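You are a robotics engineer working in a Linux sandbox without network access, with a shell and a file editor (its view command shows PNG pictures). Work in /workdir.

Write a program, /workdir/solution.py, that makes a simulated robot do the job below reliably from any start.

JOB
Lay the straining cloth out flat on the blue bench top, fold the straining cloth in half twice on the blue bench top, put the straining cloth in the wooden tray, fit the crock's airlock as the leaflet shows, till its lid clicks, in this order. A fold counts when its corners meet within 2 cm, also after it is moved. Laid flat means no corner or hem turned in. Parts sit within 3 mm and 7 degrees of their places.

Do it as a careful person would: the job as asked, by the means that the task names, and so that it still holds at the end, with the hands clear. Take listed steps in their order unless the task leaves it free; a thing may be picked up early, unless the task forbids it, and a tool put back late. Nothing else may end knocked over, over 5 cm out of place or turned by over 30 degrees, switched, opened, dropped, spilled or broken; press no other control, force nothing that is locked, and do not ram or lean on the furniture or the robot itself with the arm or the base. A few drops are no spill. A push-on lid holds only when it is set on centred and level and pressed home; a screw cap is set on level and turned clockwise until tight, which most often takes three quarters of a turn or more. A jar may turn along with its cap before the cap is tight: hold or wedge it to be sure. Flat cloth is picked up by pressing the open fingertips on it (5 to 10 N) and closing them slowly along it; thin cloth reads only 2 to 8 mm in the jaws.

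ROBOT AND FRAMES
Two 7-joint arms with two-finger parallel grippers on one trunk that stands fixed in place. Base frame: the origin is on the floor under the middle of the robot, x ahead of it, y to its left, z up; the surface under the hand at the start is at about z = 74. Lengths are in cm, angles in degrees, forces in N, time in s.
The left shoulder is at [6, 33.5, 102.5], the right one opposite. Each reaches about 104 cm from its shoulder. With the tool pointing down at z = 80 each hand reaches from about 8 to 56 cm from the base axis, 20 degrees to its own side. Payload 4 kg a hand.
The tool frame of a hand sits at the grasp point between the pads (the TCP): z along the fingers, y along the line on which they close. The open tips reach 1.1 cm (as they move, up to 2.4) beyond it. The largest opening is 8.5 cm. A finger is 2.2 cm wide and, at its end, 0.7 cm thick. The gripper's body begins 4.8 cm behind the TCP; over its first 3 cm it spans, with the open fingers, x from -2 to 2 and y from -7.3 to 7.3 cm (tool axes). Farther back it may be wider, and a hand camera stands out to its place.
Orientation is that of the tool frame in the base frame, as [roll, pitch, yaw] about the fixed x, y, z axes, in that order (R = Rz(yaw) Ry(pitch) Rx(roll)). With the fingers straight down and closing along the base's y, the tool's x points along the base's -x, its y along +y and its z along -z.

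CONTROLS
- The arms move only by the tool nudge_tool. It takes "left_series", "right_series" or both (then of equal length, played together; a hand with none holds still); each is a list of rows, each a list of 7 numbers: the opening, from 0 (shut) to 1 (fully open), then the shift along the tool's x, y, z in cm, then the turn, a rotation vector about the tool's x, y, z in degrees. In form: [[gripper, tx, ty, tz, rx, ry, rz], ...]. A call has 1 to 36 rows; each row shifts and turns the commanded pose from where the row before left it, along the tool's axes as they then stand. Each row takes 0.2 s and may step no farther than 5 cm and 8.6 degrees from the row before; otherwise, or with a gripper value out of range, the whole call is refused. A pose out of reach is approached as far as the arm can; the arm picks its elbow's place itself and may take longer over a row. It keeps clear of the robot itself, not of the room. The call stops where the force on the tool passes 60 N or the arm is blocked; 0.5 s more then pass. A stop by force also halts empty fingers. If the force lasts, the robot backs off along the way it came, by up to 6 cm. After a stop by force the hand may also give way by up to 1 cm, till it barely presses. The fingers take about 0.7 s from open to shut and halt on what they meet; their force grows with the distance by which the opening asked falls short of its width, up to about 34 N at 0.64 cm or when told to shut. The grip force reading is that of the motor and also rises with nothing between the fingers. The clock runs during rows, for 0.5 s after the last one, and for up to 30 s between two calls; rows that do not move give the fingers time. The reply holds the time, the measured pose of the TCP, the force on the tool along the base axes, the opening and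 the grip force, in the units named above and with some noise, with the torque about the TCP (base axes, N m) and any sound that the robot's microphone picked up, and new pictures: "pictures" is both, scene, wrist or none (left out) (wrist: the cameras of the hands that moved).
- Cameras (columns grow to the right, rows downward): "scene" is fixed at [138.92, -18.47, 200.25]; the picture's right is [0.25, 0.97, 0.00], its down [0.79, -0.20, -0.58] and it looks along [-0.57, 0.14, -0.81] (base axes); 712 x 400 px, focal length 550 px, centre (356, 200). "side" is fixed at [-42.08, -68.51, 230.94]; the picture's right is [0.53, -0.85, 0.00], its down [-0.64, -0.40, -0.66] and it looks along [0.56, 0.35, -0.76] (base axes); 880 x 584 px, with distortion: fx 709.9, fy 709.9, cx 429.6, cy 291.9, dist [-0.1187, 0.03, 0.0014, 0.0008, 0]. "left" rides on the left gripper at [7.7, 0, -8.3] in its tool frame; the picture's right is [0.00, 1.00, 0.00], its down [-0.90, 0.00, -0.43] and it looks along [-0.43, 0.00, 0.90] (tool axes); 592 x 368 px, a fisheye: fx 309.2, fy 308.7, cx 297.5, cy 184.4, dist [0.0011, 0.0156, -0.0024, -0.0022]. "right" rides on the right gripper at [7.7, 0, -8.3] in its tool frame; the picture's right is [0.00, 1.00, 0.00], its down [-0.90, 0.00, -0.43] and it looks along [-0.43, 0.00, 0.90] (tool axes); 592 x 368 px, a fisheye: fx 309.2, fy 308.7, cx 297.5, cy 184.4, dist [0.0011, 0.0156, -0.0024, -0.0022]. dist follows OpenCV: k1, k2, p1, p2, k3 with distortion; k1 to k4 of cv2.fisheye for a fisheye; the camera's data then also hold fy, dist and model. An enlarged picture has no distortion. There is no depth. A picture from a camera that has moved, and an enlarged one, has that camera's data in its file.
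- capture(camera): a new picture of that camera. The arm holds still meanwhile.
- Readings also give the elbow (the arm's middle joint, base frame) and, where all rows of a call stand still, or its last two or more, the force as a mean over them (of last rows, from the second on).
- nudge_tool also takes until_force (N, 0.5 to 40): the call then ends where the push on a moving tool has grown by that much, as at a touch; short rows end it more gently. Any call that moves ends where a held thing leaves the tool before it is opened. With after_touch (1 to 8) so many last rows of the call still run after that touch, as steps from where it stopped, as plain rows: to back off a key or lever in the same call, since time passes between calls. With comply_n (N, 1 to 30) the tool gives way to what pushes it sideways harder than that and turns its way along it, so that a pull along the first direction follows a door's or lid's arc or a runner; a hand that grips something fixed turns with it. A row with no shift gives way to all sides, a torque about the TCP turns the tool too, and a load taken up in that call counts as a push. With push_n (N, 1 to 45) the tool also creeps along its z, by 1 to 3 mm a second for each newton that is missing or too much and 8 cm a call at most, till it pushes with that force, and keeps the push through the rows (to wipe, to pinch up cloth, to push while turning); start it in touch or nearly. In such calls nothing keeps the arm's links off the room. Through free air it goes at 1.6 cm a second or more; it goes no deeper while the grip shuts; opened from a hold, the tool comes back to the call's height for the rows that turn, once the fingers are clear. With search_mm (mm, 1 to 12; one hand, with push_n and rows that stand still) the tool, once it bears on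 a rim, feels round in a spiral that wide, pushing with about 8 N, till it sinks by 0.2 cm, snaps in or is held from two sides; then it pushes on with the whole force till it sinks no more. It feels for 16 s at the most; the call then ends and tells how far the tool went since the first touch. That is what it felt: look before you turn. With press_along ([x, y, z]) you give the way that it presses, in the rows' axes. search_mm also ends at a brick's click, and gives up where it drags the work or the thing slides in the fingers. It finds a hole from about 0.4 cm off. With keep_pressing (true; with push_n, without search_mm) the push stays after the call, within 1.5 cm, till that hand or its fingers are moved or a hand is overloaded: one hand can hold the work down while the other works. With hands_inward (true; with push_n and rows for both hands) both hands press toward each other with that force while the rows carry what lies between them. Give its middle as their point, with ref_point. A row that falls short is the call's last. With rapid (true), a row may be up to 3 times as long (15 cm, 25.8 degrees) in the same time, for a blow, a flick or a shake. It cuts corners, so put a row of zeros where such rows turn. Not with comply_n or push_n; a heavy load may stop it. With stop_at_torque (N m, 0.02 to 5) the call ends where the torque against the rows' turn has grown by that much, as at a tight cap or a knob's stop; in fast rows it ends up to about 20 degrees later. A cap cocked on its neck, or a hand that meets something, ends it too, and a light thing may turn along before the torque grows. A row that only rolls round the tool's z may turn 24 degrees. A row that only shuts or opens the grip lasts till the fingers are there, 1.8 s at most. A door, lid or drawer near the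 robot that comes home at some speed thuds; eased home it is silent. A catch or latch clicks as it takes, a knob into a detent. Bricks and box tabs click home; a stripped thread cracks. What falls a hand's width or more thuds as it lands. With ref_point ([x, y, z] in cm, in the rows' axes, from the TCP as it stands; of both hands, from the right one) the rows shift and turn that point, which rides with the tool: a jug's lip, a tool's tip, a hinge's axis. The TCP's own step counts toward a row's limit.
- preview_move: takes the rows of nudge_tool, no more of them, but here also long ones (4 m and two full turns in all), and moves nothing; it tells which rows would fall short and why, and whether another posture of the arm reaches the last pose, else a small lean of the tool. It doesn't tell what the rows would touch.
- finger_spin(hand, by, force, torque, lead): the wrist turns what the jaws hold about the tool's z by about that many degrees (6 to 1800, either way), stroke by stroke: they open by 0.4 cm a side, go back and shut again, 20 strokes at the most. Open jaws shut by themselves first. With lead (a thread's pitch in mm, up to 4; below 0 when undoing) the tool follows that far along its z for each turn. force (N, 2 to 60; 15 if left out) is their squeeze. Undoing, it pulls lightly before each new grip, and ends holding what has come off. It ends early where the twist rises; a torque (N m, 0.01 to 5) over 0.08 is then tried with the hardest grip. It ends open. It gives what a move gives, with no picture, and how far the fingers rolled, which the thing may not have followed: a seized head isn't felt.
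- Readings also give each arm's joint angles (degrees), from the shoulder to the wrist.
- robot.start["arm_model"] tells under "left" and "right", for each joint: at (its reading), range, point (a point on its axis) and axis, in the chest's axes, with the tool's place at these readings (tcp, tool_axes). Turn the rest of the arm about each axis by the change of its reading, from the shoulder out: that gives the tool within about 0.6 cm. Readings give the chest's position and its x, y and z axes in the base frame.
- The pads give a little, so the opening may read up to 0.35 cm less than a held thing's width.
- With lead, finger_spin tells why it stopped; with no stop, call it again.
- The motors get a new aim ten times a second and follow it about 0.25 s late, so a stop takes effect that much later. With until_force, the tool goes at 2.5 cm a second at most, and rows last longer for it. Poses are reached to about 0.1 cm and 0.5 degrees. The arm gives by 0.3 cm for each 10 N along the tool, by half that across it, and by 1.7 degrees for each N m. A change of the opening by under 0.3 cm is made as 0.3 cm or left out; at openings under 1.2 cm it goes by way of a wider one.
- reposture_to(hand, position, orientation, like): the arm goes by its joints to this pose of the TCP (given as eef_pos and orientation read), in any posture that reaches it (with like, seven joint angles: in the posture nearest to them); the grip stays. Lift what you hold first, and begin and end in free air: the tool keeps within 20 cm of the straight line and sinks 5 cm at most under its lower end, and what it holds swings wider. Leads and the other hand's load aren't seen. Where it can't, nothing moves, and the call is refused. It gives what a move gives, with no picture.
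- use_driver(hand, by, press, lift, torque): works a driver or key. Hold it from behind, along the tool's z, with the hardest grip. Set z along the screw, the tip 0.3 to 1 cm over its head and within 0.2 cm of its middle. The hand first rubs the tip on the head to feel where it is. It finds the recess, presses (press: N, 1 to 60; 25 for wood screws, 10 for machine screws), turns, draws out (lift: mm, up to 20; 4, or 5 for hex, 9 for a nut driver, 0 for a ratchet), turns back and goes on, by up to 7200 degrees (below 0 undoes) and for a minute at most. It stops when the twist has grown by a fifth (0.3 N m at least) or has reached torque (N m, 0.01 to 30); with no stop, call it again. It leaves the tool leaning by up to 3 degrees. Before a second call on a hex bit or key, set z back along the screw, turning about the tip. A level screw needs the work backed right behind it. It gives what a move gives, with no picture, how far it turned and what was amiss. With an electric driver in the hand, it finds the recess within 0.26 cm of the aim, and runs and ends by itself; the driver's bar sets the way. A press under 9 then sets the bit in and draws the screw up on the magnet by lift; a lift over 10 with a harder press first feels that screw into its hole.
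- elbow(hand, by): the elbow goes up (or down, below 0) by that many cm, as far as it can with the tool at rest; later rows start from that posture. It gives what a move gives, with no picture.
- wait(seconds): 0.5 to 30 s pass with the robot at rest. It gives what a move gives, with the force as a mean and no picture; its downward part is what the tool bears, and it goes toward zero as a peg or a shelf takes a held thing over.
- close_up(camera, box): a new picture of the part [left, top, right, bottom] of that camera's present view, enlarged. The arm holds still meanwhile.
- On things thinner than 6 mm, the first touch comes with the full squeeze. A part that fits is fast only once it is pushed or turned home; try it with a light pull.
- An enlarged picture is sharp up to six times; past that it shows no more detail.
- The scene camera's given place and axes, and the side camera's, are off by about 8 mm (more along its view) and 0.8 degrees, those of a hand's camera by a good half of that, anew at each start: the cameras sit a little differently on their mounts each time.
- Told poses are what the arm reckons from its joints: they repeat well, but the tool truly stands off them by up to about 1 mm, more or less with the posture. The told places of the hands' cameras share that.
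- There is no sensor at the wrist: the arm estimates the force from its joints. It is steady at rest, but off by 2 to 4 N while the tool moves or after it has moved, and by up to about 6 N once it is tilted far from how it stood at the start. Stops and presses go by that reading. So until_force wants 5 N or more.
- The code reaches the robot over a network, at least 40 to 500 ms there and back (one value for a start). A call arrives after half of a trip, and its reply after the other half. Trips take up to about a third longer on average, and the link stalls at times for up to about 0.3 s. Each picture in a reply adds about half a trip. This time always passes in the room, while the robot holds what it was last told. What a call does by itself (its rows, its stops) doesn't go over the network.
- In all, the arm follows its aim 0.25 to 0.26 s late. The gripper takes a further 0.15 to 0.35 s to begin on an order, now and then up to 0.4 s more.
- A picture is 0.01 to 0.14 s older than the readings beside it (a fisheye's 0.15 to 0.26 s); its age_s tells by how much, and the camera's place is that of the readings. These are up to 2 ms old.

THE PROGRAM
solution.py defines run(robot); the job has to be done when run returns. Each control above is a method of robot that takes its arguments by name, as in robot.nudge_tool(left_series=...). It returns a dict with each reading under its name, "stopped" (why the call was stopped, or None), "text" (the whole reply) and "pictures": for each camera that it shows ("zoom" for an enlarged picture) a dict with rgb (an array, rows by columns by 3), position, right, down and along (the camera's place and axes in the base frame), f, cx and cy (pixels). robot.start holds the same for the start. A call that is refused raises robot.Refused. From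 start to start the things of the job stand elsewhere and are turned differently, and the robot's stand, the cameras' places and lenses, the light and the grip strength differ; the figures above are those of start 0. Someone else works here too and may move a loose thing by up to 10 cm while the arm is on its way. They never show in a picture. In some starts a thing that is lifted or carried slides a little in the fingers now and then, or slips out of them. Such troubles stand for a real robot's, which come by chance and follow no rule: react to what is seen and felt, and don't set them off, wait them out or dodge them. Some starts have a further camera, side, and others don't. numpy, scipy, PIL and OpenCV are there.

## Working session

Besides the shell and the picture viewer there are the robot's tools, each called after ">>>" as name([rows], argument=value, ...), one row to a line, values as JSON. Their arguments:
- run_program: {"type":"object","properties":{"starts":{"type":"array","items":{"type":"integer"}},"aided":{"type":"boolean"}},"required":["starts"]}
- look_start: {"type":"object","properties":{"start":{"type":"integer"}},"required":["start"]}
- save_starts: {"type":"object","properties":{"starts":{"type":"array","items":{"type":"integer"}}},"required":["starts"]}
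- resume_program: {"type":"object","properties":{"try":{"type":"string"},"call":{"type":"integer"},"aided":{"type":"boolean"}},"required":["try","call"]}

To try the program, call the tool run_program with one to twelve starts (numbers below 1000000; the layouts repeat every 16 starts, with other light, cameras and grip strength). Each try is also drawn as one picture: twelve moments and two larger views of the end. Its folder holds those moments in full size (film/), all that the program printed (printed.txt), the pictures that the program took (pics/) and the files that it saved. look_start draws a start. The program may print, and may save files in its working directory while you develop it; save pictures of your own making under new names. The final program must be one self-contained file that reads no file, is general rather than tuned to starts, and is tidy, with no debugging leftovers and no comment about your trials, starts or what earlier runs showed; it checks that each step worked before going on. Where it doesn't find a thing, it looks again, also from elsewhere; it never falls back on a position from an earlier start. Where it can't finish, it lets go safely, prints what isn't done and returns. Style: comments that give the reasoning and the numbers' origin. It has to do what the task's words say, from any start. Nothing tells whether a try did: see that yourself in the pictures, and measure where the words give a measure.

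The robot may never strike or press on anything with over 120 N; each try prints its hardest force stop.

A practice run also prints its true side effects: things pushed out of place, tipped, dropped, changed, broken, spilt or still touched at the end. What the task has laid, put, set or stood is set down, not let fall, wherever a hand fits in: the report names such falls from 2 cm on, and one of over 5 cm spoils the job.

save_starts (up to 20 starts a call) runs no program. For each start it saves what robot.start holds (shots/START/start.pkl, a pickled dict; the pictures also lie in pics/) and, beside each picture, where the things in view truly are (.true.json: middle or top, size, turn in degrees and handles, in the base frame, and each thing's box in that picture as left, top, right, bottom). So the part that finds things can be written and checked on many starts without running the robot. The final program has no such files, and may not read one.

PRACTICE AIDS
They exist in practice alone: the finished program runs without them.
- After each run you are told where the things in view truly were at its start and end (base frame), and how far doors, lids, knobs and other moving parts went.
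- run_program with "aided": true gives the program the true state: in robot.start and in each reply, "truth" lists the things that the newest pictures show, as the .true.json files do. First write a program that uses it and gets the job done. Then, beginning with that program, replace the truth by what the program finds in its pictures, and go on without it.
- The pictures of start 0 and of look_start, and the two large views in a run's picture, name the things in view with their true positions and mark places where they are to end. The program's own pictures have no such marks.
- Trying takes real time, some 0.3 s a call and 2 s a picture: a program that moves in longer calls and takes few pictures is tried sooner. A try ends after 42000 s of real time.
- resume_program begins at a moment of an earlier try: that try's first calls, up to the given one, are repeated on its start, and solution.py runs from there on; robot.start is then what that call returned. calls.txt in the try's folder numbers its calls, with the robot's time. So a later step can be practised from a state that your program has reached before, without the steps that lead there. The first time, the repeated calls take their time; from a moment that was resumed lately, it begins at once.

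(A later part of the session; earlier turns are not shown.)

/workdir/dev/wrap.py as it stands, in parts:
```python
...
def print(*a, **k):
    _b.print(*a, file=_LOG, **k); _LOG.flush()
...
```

View /workdir/v/cm1.png

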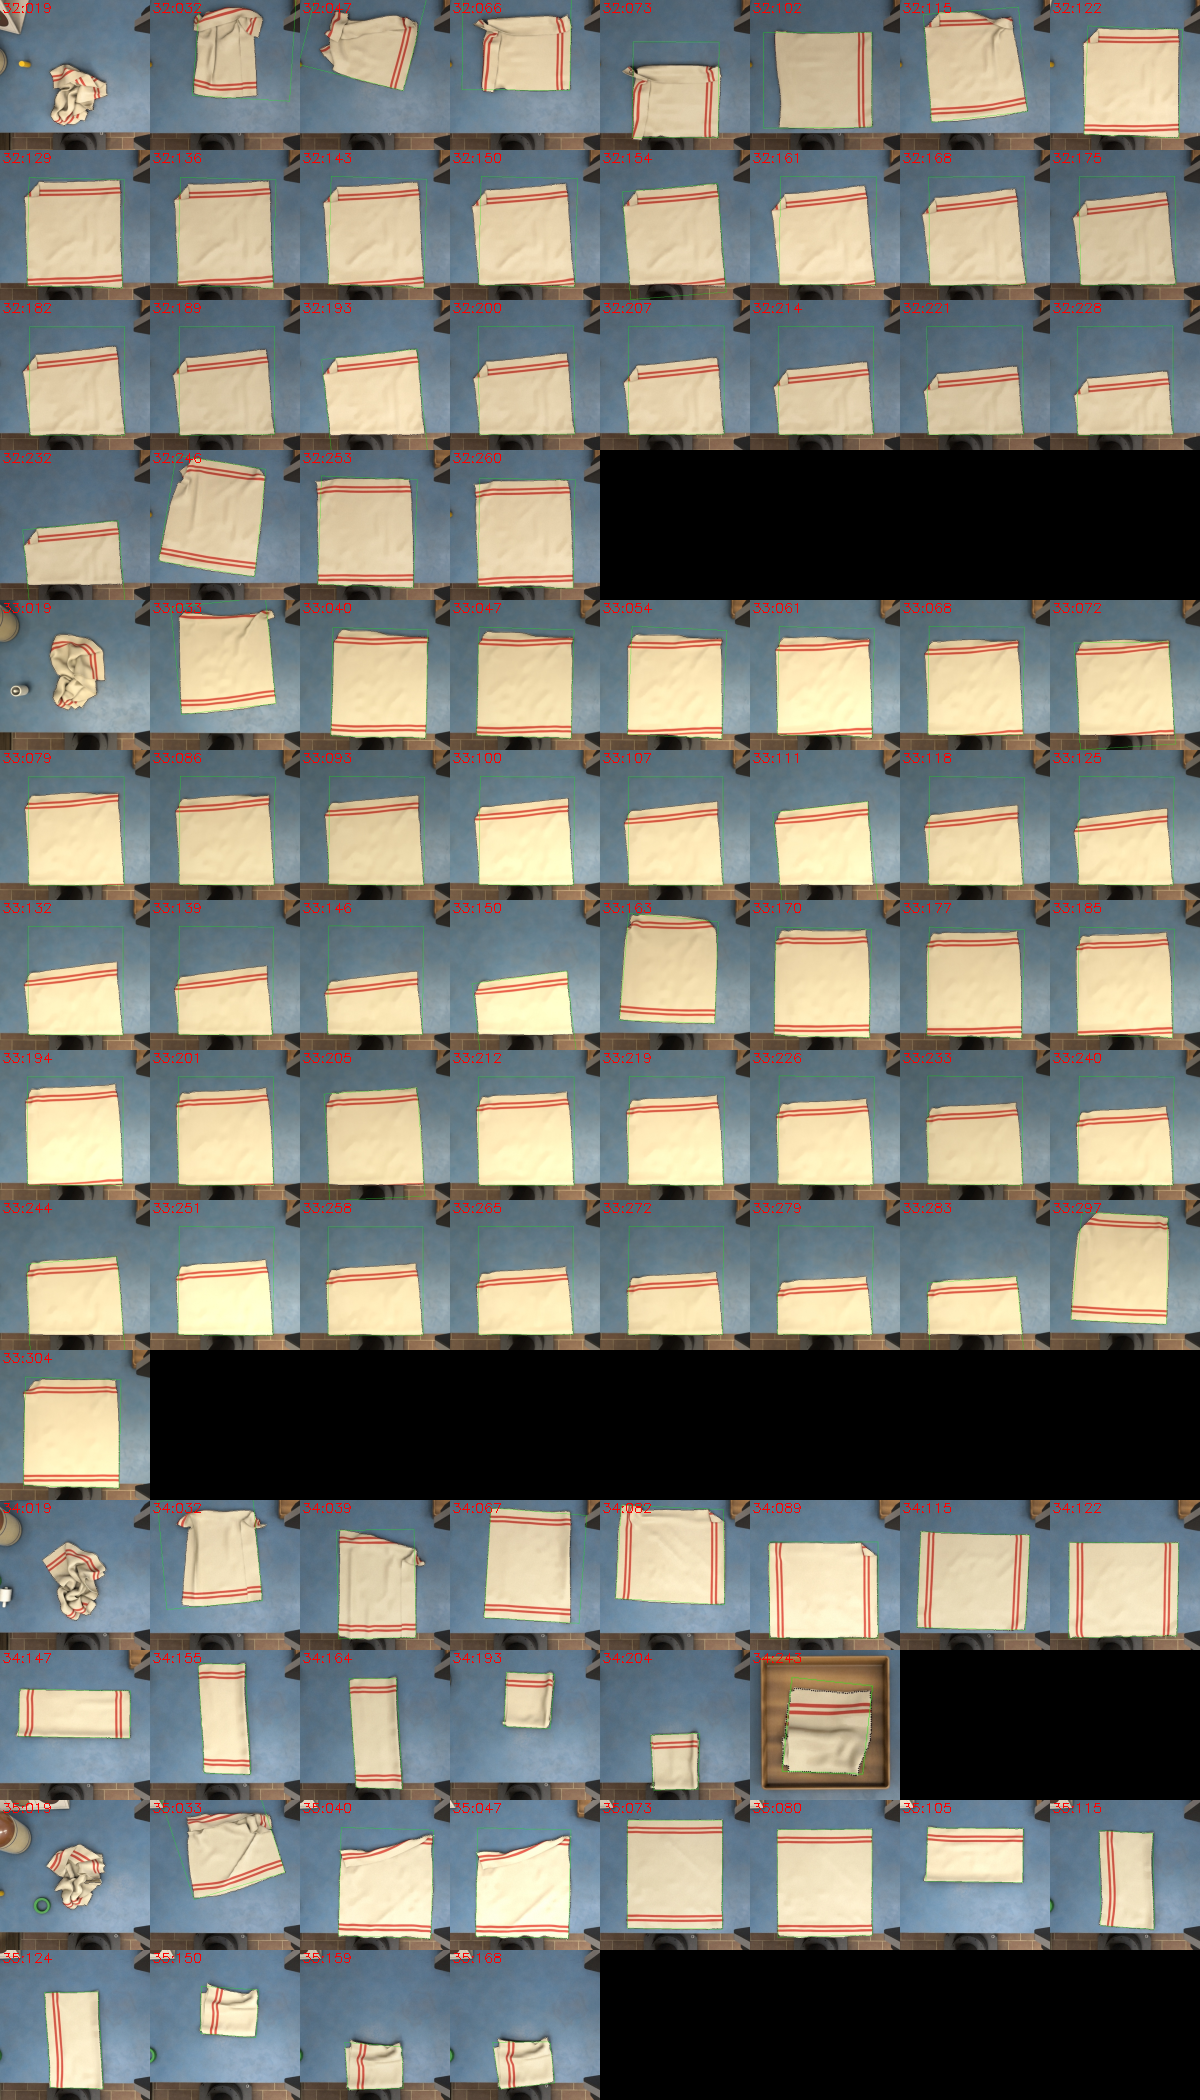

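View /workdir/v/cm2.png

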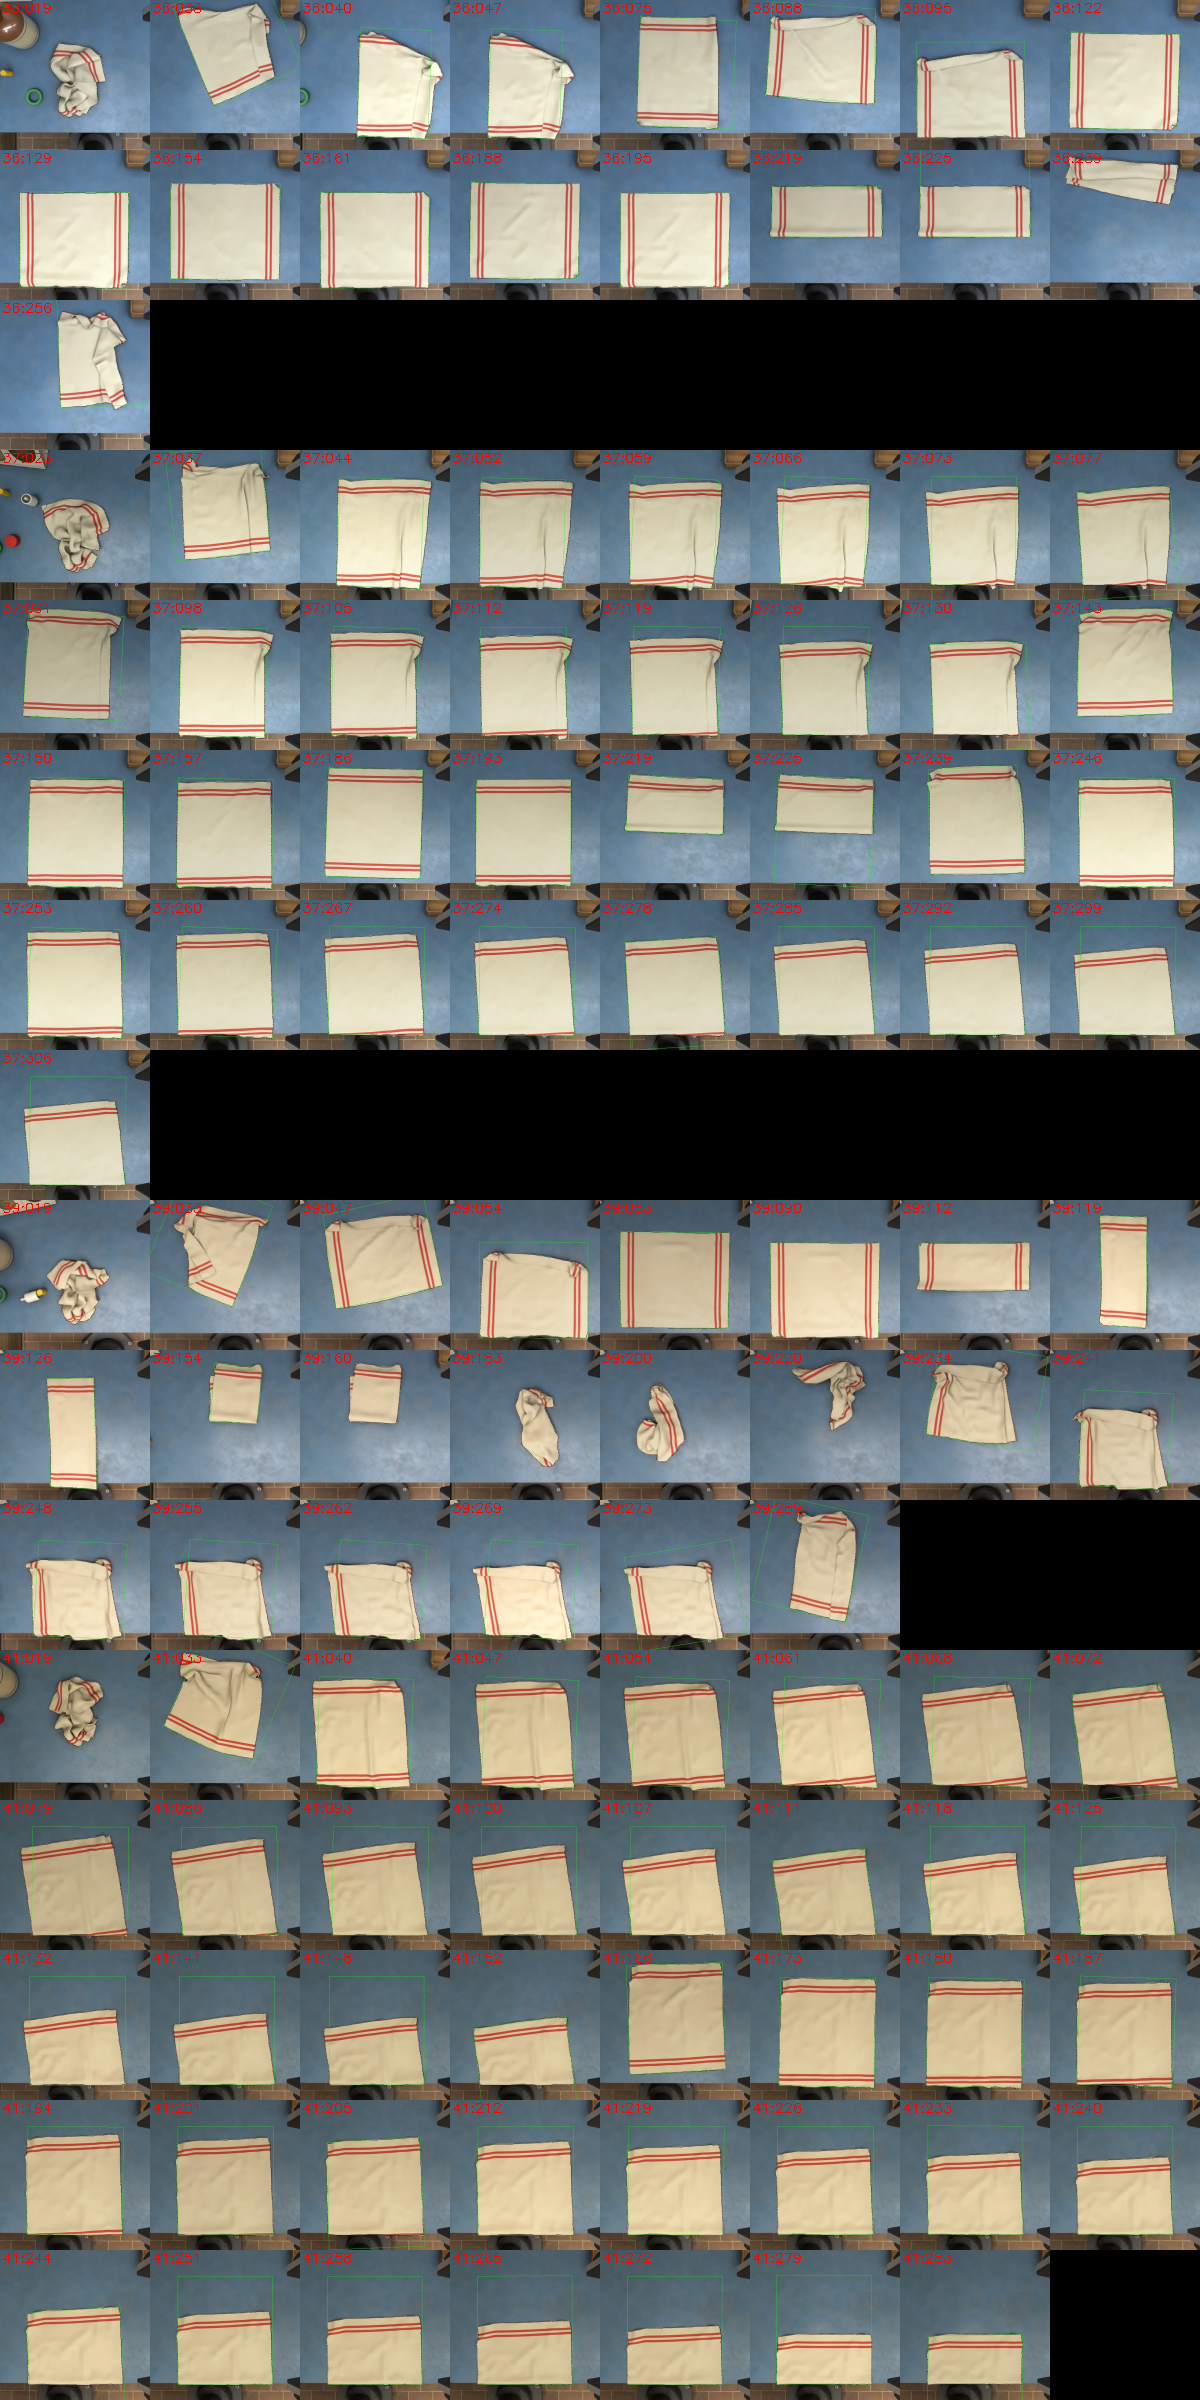

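View /workdir/v/cm.png

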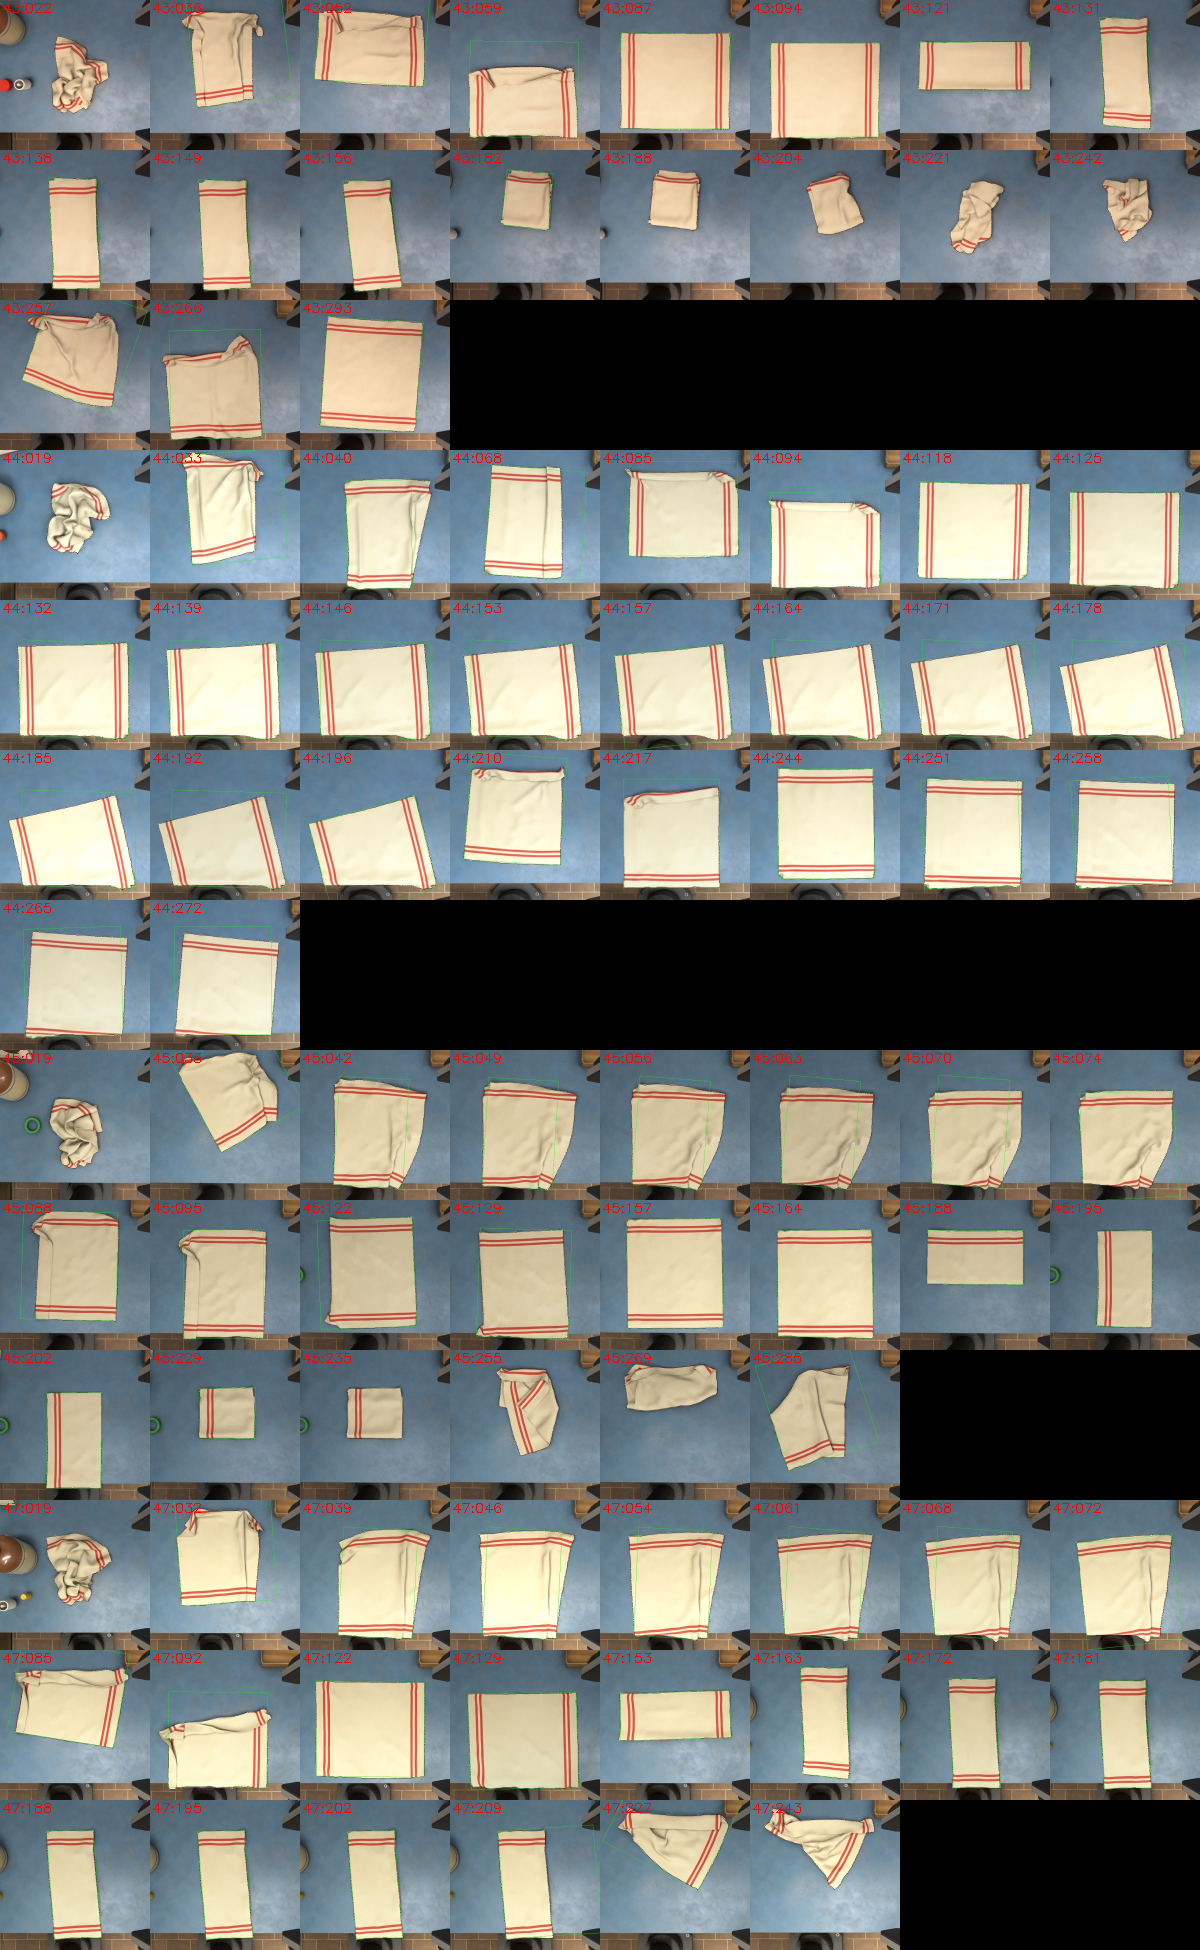

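```bash
cd /workdir; cat > t17.py <<'EOF'
import re,sys,ast,numpy as np
np.set_printoptions(precision=1,suppress=True,linewidth=200)
run=sys.argv[1]
for s in sys.argv[2:]:
    L=open('runs/%s_start%s/log.txt'%(run,s)).read().split('\n'); print('==',s)
    w=''
    for i,l in enumerate(L):
        if l.startswith('  #'): w=l
        if l.startswith('PEEK') and ('fold' in w or 'put_in_tray' in w) and 'slid' not in l: print(w.split()[0],w.split()[-1][5:],l[5:])
        if l.startswith('MISSES'): print('   after',L[i-1].strip(),l)
        if l.startswith('SEEN') and 'check_in_tray' in w: print('   tray',l[:100],L[i+1].strip())
EOF
python3 t17.py 017 34 35 36 37 39 43 45 47
```

```text
== 34
#133 take_corners<fold faced TRUE [[35.1, -3.5, 75.2], [70.0, -4.2, 74.1], [69.1, -43.5, 74.1], [35.3, -42.4, 74.9]] top 76.0 open 0.99
#140 let_go_of_faces<fold down TRUE [[69.9, -5.1, 77.5], [70.0, -4.2, 74.1], [69.0, -43.3, 74.1], [69.2, -41.7, 77.1]] top 77.5 open 0.5
#142 let_go_of_faces<fold free TRUE [[71.3, -4.1, 74.1], [70.1, -4.1, 74.1], [69.2, -43.4, 74.1], [70.6, -42.8, 74.2]] top 75.8 open 0.51
   after TRUE [[71.3, -4.1, 74.1], [70.1, -4.1, 74.1], [69.2, -43.4, 74.1], [70.6, -42.8, 74.1]] top 75.8 open 0.51 MISSES [0.97 0.83 0.5  0.46]
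#176 take_corners<fold faced TRUE [[35.2, -11.1, 75.7], [35.6, -12.0, 75.2], [74.8, -9.9, 74.1], [74.1, -8.5, 74.1]] top 76.0 open 0.5
#186 let_go_of_faces<fold down TRUE [[74.3, -10.3, 78.2], [74.7, -11.0, 77.3], [74.3, -10.0, 74.1], [74.0, -8.5, 74.4]] top 78.6 open 0.25
#188 let_go_of_faces<fold free TRUE [[75.9, -9.1, 75.7], [75.5, -9.7, 75.4], [75.1, -10.7, 74.1], [74.7, -9.2, 74.1]] top 77.1 open 0.25
   after TRUE [[77.3, -10.2, 74.1], [77.0, -11.1, 74.7], [75.9, -11.8, 74.1], [75.8, -10.4, 74.1]] top 77.6 open 0.26 MISSES [-0.03  1.06  0.43  0.34]
#226 take_corners<put_in_tray faced TRUE [[54.9, -9.9, 74.1], [54.4, -10.6, 74.7], [53.5, -11.4, 74.1], [53.3, -10.1, 74.1]] top 76.8 open 0.26
#233 put_in_tray<put_cloth_away over TRUE [[85.1, -9.2, 82.7], [86.4, -7.8, 85.0], [82.1, -8.2, 84.2], [83.3, -7.6, 84.6]] top 102.1 open 0.08
#235 let_go_of_faces<put_in_tray down TRUE [[79.5, -9.0, 74.6], [78.7, -8.1, 74.8], [70.9, -7.9, 74.5], [76.1, -7.6, 74.5]] top 79.5 open 0.22
#237 let_go_of_faces<put_in_tray free TRUE [[79.7, -9.1, 74.6], [79.0, -8.2, 74.8], [71.2, -7.8, 74.5], [76.4, -7.6, 74.5]] top 78.4 open 0.24
   tray SEEN open 0.23 angle -6.0 size [19.5 17.2] gaps [1.4 1.  1.4 2.5] sides [ 0.  -0.6  0.   0.7] spill  TRUE [[79.7, -9.1, 74.6], [79.0, -8.2, 74.8], [71.2, -7.8, 74.5], [76.4, -7.6, 74.5]] top 78.4 open 0.24
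== 35
#91 take_corners<fold faced TRUE [[73.9, -3.1, 74.1], [74.3, -37.2, 74.2], [35.5, -37.7, 75.3], [35.1, -3.4, 75.3]] top 75.3 open 0.98
#98 let_go_of_faces<fold down TRUE [[73.9, -3.1, 74.1], [74.4, -37.3, 74.2], [73.4, -36.5, 77.4], [73.8, -4.9, 77.6]] top 77.6 open 0.49
#100 let_go_of_faces<fold free TRUE [[73.9, -3.1, 74.1], [74.4, -37.1, 74.1], [75.0, -37.6, 74.5], [75.5, -3.4, 74.5]] top 75.7 open 0.49
   after TRUE [[73.9, -3.1, 74.1], [74.4, -37.1, 74.1], [75.0, -37.6, 74.5], [75.5, -3.4, 74.5]] top 75.7 open 0.49 MISSES [0.84 0.7  0.36 0.35]
#135 take_corners<fold faced TRUE [[35.1, -10.6, 75.1], [68.9, -7.8, 74.1], [69.1, -7.2, 74.4], [35.1, -9.3, 75.7]] top 75.9 open 0.5
#143 let_go_of_faces<fold down TRUE [[70.3, -10.2, 77.4], [69.1, -7.9, 74.1], [69.4, -7.3, 74.3], [69.6, -9.2, 78.3]] top 78.4 open 0.23
#145 let_go_of_faces<fold free TRUE [[70.8, -11.8, 77.8], [69.5, -8.4, 74.1], [69.8, -7.8, 74.3], [71.2, -10.9, 77.4]] top 78.1 open 0.25
   after TRUE [[71.6, -11.8, 77.2], [69.5, -8.4, 74.1], [69.8, -7.8, 74.3], [72.4, -11.2, 77.0]] top 77.3 open 0.26 MISSES [0.92 1.08 1.47 0.87]
#187 take_corners<put_in_tray faced TRUE [[52.7, -9.5, 77.1], [50.0, -6.4, 74.1], [50.3, -5.8, 74.3], [53.5, -8.9, 76.9]] top 77.5 open 0.25
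== 36
#205 take_corners<fold faced TRUE [[35.0, 0.7, 75.3], [69.8, 0.0, 74.1], [68.4, -39.2, 74.1], [36.5, -37.6, 74.7]] top 75.6 open 0.99
#212 let_go_of_faces<fold down TRUE [[69.6, -1.0, 77.9], [69.6, -0.1, 74.1], [69.3, -39.1, 74.1], [68.2, -37.2, 75.9]] top 77.9 open 0.48
#214 let_go_of_faces<fold free TRUE [[72.1, -0.5, 75.0], [69.5, -0.1, 74.1], [69.3, -39.4, 74.1], [70.7, -37.9, 74.1]] top 75.3 open 0.54
   after TRUE [[72.1, -0.5, 74.9], [69.5, -0.1, 74.1], [69.3, -39.4, 74.1], [70.8, -37.8, 74.1]] top 75.3 open 0.54 MISSES [0.86 3.38 0.03 2.57]
== 37
#205 take_corners<fold faced TRUE [[73.7, -2.3, 74.1], [73.1, -36.3, 74.2], [35.5, -36.1, 75.1], [34.2, -2.3, 75.1]] top 75.6 open 0.97
#212 let_go_of_faces<fold down TRUE [[73.9, -2.3, 74.1], [72.9, -36.2, 74.2], [73.3, -34.8, 77.2], [75.0, -3.9, 77.3]] top 77.3 open 0.51
#214 let_go_of_faces<fold free TRUE [[73.9, -2.3, 74.1], [72.9, -36.2, 74.1], [74.7, -36.1, 74.2], [76.6, -2.5, 74.3]] top 75.6 open 0.52
   after TRUE [[73.9, -2.3, 74.1], [72.9, -36.2, 74.2], [74.8, -36.1, 74.2], [76.6, -2.5, 74.3]] top 75.6 open 0.52 MISSES [0.77 1.56 0.24 2.35]
== 39
#99 take_corners<fold faced TRUE [[73.8, 11.7, 74.1], [40.3, 10.7, 75.2], [40.4, -28.4, 75.3], [75.0, -27.6, 74.1]] top 75.7 open 1.0
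#105 let_go_of_faces<fold down TRUE [[73.8, 11.6, 74.1], [73.6, 9.7, 77.3], [73.3, -27.3, 77.3], [75.1, -27.6, 74.1]] top 77.3 open 0.49
#107 let_go_of_faces<fold free TRUE [[73.8, 11.6, 74.1], [75.0, 10.7, 74.1], [74.7, -28.2, 74.2], [75.1, -27.6, 74.1]] top 75.8 open 0.5
   after TRUE [[73.8, 11.6, 74.1], [75.0, 10.7, 74.1], [74.7, -28.2, 74.2], [75.1, -27.6, 74.1]] top 75.8 open 0.5 MISSES [1.   0.42 0.59 0.1 ]
#138 take_corners<fold faced TRUE [[40.1, -0.4, 75.3], [40.9, 0.6, 75.8], [79.4, 2.0, 74.4], [78.9, 2.3, 74.1]] top 75.9 open 0.5
#147 let_go_of_faces<fold down TRUE [[79.6, -0.8, 78.0], [78.3, 0.3, 78.2], [79.5, 2.0, 74.5], [79.1, 2.3, 74.1]] top 78.6 open 0.23
#149 let_go_of_faces<fold free TRUE [[81.0, 0.0, 76.3], [81.6, -1.5, 76.2], [79.1, 0.6, 74.3], [78.7, 1.0, 74.1]] top 76.9 open 0.25
   after TRUE [[85.4, -2.9, 74.2], [85.8, -4.3, 74.1], [81.1, -0.8, 74.3], [80.6, -0.4, 74.1]] top 75.9 open 0.28 MISSES [ 0.42 -0.1   0.45  3.94]
== 43
#106 take_corners<fold faced TRUE [[30.4, -52.7, 75.1], [63.5, -53.1, 74.1], [64.7, -13.9, 74.1], [30.1, -13.4, 75.4]] top 75.5 open 0.98
#114 let_go_of_faces<fold down TRUE [[63.8, -51.7, 77.3], [63.5, -53.0, 74.1], [65.0, -14.0, 74.1], [64.5, -14.8, 78.0]] top 78.0 open 0.5
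#116 let_go_of_faces<fold free TRUE [[65.3, -52.6, 74.1], [63.6, -53.2, 74.1], [65.0, -14.0, 74.1], [65.3, -13.4, 74.1]] top 75.8 open 0.52
   after TRUE [[65.3, -52.6, 74.1], [63.6, -53.2, 74.1], [65.0, -14.0, 74.1], [65.3, -13.4, 74.1]] top 75.8 open 0.52 MISSES [1.38 1.09 0.45 0.93]
#168 take_corners<fold faced TRUE [[67.9, -16.2, 74.1], [69.0, -18.1, 74.1], [29.6, -20.4, 75.4], [28.6, -20.6, 75.5]] top 75.9 open 0.5
#175 let_go_of_faces<fold down TRUE [[68.7, -16.5, 74.1], [69.5, -18.5, 74.1], [69.6, -18.9, 78.8], [69.9, -18.8, 79.0]] top 79.0 open 0.24
#177 let_go_of_faces<fold free TRUE [[68.8, -17.1, 74.1], [69.6, -19.1, 74.1], [71.6, -18.1, 75.1], [71.5, -17.8, 75.2]] top 77.3 open 0.25
   after TRUE [[69.3, -17.7, 74.1], [70.0, -19.6, 74.1], [73.3, -19.9, 74.1], [72.0, -18.9, 74.4]] top 77.2 open 0.26 MISSES [ 0.09  2.61 -0.36  1.76]
== 45
#174 take_corners<fold faced TRUE [[30.0, -5.7, 75.5], [30.1, -40.3, 75.1], [68.8, -39.6, 74.1], [68.8, -6.4, 74.1]] top 75.7 open 0.98
#181 let_go_of_faces<fold down TRUE [[68.1, -7.0, 77.9], [68.3, -38.5, 77.1], [68.8, -39.6, 74.1], [69.2, -6.0, 74.1]] top 77.9 open 0.5
#183 let_go_of_faces<fold free TRUE [[69.5, -5.7, 74.7], [69.5, -39.6, 74.4], [68.8, -39.5, 74.1], [69.3, -6.0, 74.1]] top 75.2 open 0.51
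   after TRUE [[69.5, -5.7, 74.7], [69.5, -39.6, 74.4], [68.8, -39.5, 74.1], [69.3, -6.0, 74.1]] top 75.2 open 0.51 MISSES [0.32 0.6  0.38 0.66]
#214 take_corners<fold faced TRUE [[30.4, -7.8, 75.5], [63.6, -8.8, 74.3], [63.5, -9.5, 74.1], [30.7, -7.9, 75.3]] top 76.0 open 0.5
#222 let_go_of_faces<fold down TRUE [[63.9, -10.0, 78.3], [63.8, -9.0, 74.2], [63.6, -9.6, 74.1], [64.2, -10.3, 78.2]] top 78.3 open 0.24
#224 let_go_of_faces<fold free TRUE [[66.6, -9.2, 74.1], [63.8, -9.0, 74.2], [63.6, -9.6, 74.1], [66.0, -9.0, 75.2]] top 75.7 open 0.28
   after TRUE [[66.6, -9.1, 74.1], [63.8, -9.0, 74.2], [63.6, -9.6, 74.1], [66.0, -8.9, 75.2]] top 75.7 open 0.28 MISSES [0.25 2.98 0.39 2.14]
== 47
#139 take_corners<fold faced TRUE [[69.1, -7.2, 74.1], [34.9, -8.0, 75.3], [35.6, -47.3, 75.3], [70.1, -46.1, 74.2]] top 75.3 open 1.0
#146 let_go_of_faces<fold down TRUE [[69.3, -7.3, 74.1], [68.9, -8.3, 77.6], [69.2, -45.1, 77.4], [70.0, -46.1, 74.2]] top 77.6 open 0.5
#148 let_go_of_faces<fold free TRUE [[69.3, -7.2, 74.1], [69.8, -6.9, 74.3], [70.8, -46.1, 74.1], [70.0, -46.1, 74.1]] top 75.7 open 0.51
   after TRUE [[69.3, -7.2, 74.1], [69.8, -6.9, 74.3], [70.8, -46.1, 74.1], [70.0, -46.1, 74.1]] top 75.7 open 0.51 MISSES [1.2  0.58 0.21 0.53]
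```

```bash
cd /workdir; grep -A1 '^SEEN' runs/017_start47/log.txt | grep -v '^--' | cut -c1-200 | sed -n '27,44p'; echo; grep -A1 '^SEEN' runs/017_start33/log.txt | grep -v '^--' | cut -c1-200 | sed -n '3,12p'; echo; cut -c1-300 runs/017_start35/log.txt | sed -n '/#168 /,/#205 /p' | grep -v move_tray
```

```text
SEEN open 0.48 angle 1.0 size [39.  17.2] gaps [0.1 0.5 0.1 0.5] sides [-0.3  0.9 -0.4 -0.5] spill 1.2 corners [[40.5, -10.0], [38.7, -26.9], [78.5, -25.9], [79.0, -9.1]] 
     TRUE [[40.7, -9.7, 74.1], [40.4, -9.3, 74.3], [78.6, -8.9, 74.1], [78.8, -9.8, 74.1]] top 75.6 open 0.49
SEEN open 0.49 angle 2.5 size [39.  17.2] gaps [0.2 0.2 0.1 0.5] sides [-0.2  0.1 -0.4  0.2] spill 0.6 corners [[35.7, -10.3], [35.6, -27.2], [74.7, -25.4], [74.9, -8.6]] 
     TRUE [[35.8, -10.0, 73.4], [35.4, -9.6, 74.0], [74.5, -8.3, 74.1], [74.8, -9.2, 74.1]] top 75.7 open 0.5
SEEN open 0.48 angle 3.0 size [39.  17.2] gaps [0.1 0.  0.  0.5] sides [-0.3 -0.6 -0.4 -0.2] spill 0.4 corners [[35.4, -10.3], [35.6, -27.2], [74.0, -25.2], [74.2, -8.4]] 
     TRUE [[35.8, -10.1, 72.6], [34.7, -9.7, 73.5], [73.8, -8.1, 74.1], [74.0, -9.0, 74.1]] top 75.7 open 0.49
SEEN open 0.49 angle 4.5 size [39.  17.2] gaps [0.  0.1 0.1 0.6] sides [-0.2 -0.6 -0.3 -0.1] spill 0.4 corners [[35.3, -10.2], [35.7, -27.2], [74.0, -24.1], [74.1, -7.3]] 
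     TRUE [[35.7, -10.1, 72.5], [34.6, -9.7, 73.4], [73.6, -7.1, 74.1], [73.9, -7.9, 74.1]] top 75.5 open 0.5
SEEN open 0.49 angle 4.5 size [39.  17.2] gaps [0.1 0.1 0.2 0.6] sides [-0.4 -0.5 -0.4 -0.2] spill 0.5 corners [[35.2, -10.3], [35.6, -27.1], [74.0, -24.0], [73.9, -7.2]] 
     TRUE [[35.7, -10.2, 72.4], [34.5, -9.8, 73.3], [73.6, -7.0, 74.1], [73.8, -7.8, 74.1]] top 75.5 open 0.49
SEEN open 0.49 angle 4.5 size [39.  17.2] gaps [0.  0.1 0.2 0.5] sides [-0.5 -0.5 -0.4 -0.2] spill 0.5 corners [[35.3, -10.3], [35.7, -27.0], [74.0, -24.0], [73.9, -7.2]] 
     TRUE [[35.7, -10.1, 72.4], [34.5, -9.8, 73.2], [73.5, -7.0, 74.1], [73.8, -7.8, 74.1]] top 75.5 open 0.49
SEEN open 0.49 angle 4.5 size [39.  34.4] gaps [ 0.  17.4 17.4  0.5] sides [-0.1  0.  -0.1 -0.3] spill 0.5 corners [[35.3, -10.3], [37.4, -44.5], [76.2, -41.5], [73.9, -7.2]] 
     TRUE [[35.7, -10.1, 72.4], [34.5, -9.8, 73.2], [73.5, -7.0, 74.1], [73.8, -7.8, 74.1]] top 75.5 open 0.49
SEEN open 0.50 angle -26.5 size [34.4 39. ] gaps [ 7.5  0.3  8.2 19.6] sides [-0.2  0.5 -0.   0. ] spill 0.3 corners [[70.4, 1.2], [52.6, -33.3], [83.8, -49.0], [101.2, -14.1]] 
     TRUE [[52.8, -33.1, 74.1], [75.5, -37.6, 74.6], [75.5, -8.4, 75.0], [76.3, -7.3, 74.8]] top 77.5 open 0.49
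SEEN open 0.38 None 
     TRUE [[73.7, -42.7, 74.2], [52.8, -28.2, 74.1], [75.0, -8.7, 76.4], [74.6, -7.6, 75.8]] top 78.2 open 0.39

SEEN open 0.86 angle 6.0 size [39.  34.4] gaps [0.5 0.1 4.7 4.6] sides [-0.2 -0.7  0.  -0.2] spill 2.4 corners [[38.7, -0.2], [42.8, -34.2], [80.9, -30.6], [77.3, 3.6]] 
     TRUE [[39.1, 0.0, 74.1], [42.8, -34.1, 74.1], [74.1, -33.5, 74.1], [73.4, -2.4, 74.7]] top 76.8 open 0.85
SEEN open 0.94 angle -1.0 size [39.   34.23] gaps [0.4 0.2 2.8 3. ] sides [0. 0. 0. 0.] spill 0.0 corners [[31.1, -0.2], [30.4, -34.5], [69.4, -35.1], [70.1, -0.9]] 
     TRUE [[30.9, 0.0, 72.9], [30.3, -34.2, 73.5], [65.1, -35.0, 74.1], [67.6, -4.7, 74.1]] top 75.8 open 0.93
SEEN open 0.93 angle -1.5 size [39.   34.21] gaps [0.3 0.1 2.8 3.1] sides [0. 0. 0. 0.] spill 0.0 corners [[31.2, -0.2], [30.3, -34.4], [69.3, -35.4], [70.2, -1.2]] 
     TRUE [[30.7, -0.3, 72.3], [30.1, -34.2, 73.3], [65.2, -34.8, 74.1], [66.8, -4.5, 74.1]] top 75.7 open 0.94
SEEN open 0.91 angle -2.5 size [39.   34.12] gaps [0.2 0.1 3.6 3.4] sides [ 0. -0.  0.  0.] spill 0.0 corners [[31.5, -0.5], [30.1, -34.6], [69.1, -36.3], [70.5, -2.2]] 
     TRUE [[31.1, -0.5, 70.9], [29.9, -34.4, 73.0], [65.1, -34.3, 74.1], [65.9, -4.0, 74.1]] top 75.6 open 0.92
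SEEN open 0.89 angle -1.0 size [39.   34.24] gaps [0.2 0.1 4.1 4.5] sides [0. 0. 0. 0.] spill 0.0 corners [[31.5, -0.5], [30.6, -34.7], [69.6, -35.4], [70.5, -1.2]] 
     TRUE [[31.1, -0.8, 69.7], [29.9, -34.6, 72.4], [64.8, -33.6, 74.1], [64.7, -3.3, 74.1]] top 75.6 open 0.89

  #168 close_up enlarged<see_cloth<see
SEEN open 0.24 angle 7.5 size [17.2 19.5] gaps [0.4 0.5 0.4 2. ] sides [ 0.4 -2.3  1.1 -0.2] spill 1.0 corners [[35.0, -8.8], [37.3, -28.5], [52.1, -26.7], [51.8, -6.2]] 
     TRUE [[52.7, -9.6, 77.1], [49.7, -6.6, 74.1], [49.9, -6.0, 74.3], [53.4, -8.9, 76.9]] top 77.4 open 0.25
TRAYVOTES 44
TRAYVOTES 93
  #178 t411.1 take_corners<put_in_tray<put_cloth_away | l p[58.1, 4.4, 100.9] F[-2, -3, 2] g6.51/0 J[6, 35, -4, 80, -45, 65, 11] | r p[58.0, -41.7, 100.8] F[0, 0, 1] g6.51/0 J[-12, 48, 40, 63, -58, 110, 46]
  #179 t412.8 lift_elbow<take_corners<put_in_tray | r p[58.0, -41.7, 100.8] F[1, 2, 2] g6.51/0 J[-20, 45, 21, 62, -48, 102, 40] | right hand out of reach, approached as far as the arm can: row 1
  #180 t415.4 take_corners<put_in_tray<put_cloth_away | l p[55.1, -5.1, 97.2] F[-1, -3, 0] g6.51/0 J[1, 44, -17, 93, -70, 53, 37] | r p[54.9, -32.4, 97.0] F[0, 0, 3] g6.51/0 J[-22, 48, 13, 81, -57, 99, 51]
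  #181 t417.2 take_corners<put_in_tray<put_cloth_away | l p[46.1, -5.0, 94.0] F[-2, -3, 0] g6.51/0 J[-4, 44, -24, 113, -86, 49, 63] | r p[46.0, -32.4, 93.9] F[-1, 1, 3] g6.51/0 J[-27, 47, 13, 98, -54, 96, 67]
  #182 t418.5 lift_elbow<take_corners<put_in_tray | l p[46.1, -5.0, 94.0] F[-3, -4, -2] g6.51/0 J[1, 43, -17, 113, -88, 54, 63] | left hand out of reach, approached as far as the arm can: row 1
  #183 t420.4 take_corners<put_in_tray<put_cloth_away | l p[38.2, -5.6, 88.9] F[0, -4, 0] g6.51/0 J[4, 48, -18, 126, -101, 54, 85] | r p[38.0, -31.9, 88.8] F[-1, 2, 3] g6.51/0 J[-31, 50, 13, 110, -48, 89, 82]
  #184 t422.3 take_corners<put_in_tray<put_cloth_away | l p[34.7, -6.1, 82.9] F[-1, -3, 0] g6.51/0 J[6, 58, -16, 128, -106, 56, 100] | r p[34.6, -31.4, 82.8] F[-1, 1, 2] g6.51/0 J[-32, 58, 13, 113, -48, 83, 91]
  #185 t423.9 take_corners<put_in_tray<put_cloth_away | l p[34.5, -6.1, 74.6] F[-1, 0, 0] g6.51/0 J[11, 75, -14, 131, -126, 69, 121] | r p[34.4, -31.4, 74.4] F[-1, 2, 3] g6.51/0 J[-38, 70, 12, 116, -58, 75, 102]
  #186 t428.1 take_corners<put_in_tray<put_cloth_away | l p[35.7, -9.3, 75.4] F[-2, -6, 5] g0.32/39 J[14, 73, -17, 128, -129, 66, 118] | r p[35.4, -28.3, 75.0] F[-1, 2, 3] g0.17/40 J[-36, 69, 9, 119, -62, 72, 102]
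  #187 capture peek<take_corners<put_in_tray
PEEK faced TRUE [[52.7, -9.5, 77.1], [50.0, -6.4, 74.1], [50.3, -5.8, 74.3], [53.5, -8.9, 76.9]] top 77.5 open 0.25
  #188 t430.2 put_in_tray<put_cloth_away<put_cloth_away | l p[36.4, -9.5, 80.7] F[-1, -3, 1] g0.32/39 J[8, 65, -25, 130, -132, 57, 96] | r p[36.2, -28.0, 80.6] F[1, 1, 2] g0.00/30 J[-31, 61, 14, 122, -61, 78, 78] | stopped in row 5 (right hand): the held thing left the tool; the commanded pose is no
Starting over with the cloth: a move was stopped: stopped in row 5 (right hand): the held thing left the tool; the commanded pose 
  #189 t432.0 lay_down<put_cloth_away<put_cloth_away | r p[36.2, -32.0, 83.7] F[0, 1, 2] g3.40/0 J[-34, 56, 17, 118, -55, 83, 73]
  #190 t435.9 rest<lay_down<put_cloth_away | r p[48.9, -31.2, 102.0] F[1, 1, 2] g8.53/0 J[15, 18, 18, 90, -6, 72, 3]
  #191 t440.2 lay_down<put_cloth_away<put_cloth_away | l p[36.5, -12.9, 122.6] F[-1, -2, -1] g0.32/39 J[27, 38, -78, 43, -136, -102, 103]
  #192 t445.4 lay_down<put_cloth_away<put_cloth_away | l p[68.7, -12.9, 79.6] F[-2, -1, 2] g0.32/39 J[17, 78, -67, 41, -118, -65, 128]
  #193 t447.6 let_go<lay_down<put_cloth_away | l p[68.8, -11.2, 85.6] F[-1, -3, -3] g3.40/0 J[16, 74, -69, 41, -120, -70, 129]
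  #194 t450.0 rest<lay_down<put_cloth_away | l p[65.3, -9.1, 98.0] F[-2, -2, 0] g3.40/0 J[13, 63, -72, 43, -123, -79, 127] | r p[49.0, -31.0, 102.0] F[0, 0, 1] g8.53/0 J[15, 18, 17, 90, -6, 72, 3]
  #195 t460.6 rest<lay_down<put_cloth_away | l p[49.0, 31.0, 102.0] F[-1, 0, 0] g3.40/0 J[2, 18, 0, 89, 0, 73, -2]
TRAYVOTES 95
TRAYVOTES 43
  #205 t484.8 see_cloth<lay_flat<put_cloth_away | l p[49.0, 31.0, 102.0] F[-1, 0, 1] g8.48/0 J[2, 18, 0, 90, 0, 72, -2] | r p[56.0, -33.1, 115.3] F[1, 1, 0] g8.53/0 J[-32, 33, -37, 53, -7, 99, 89]
```

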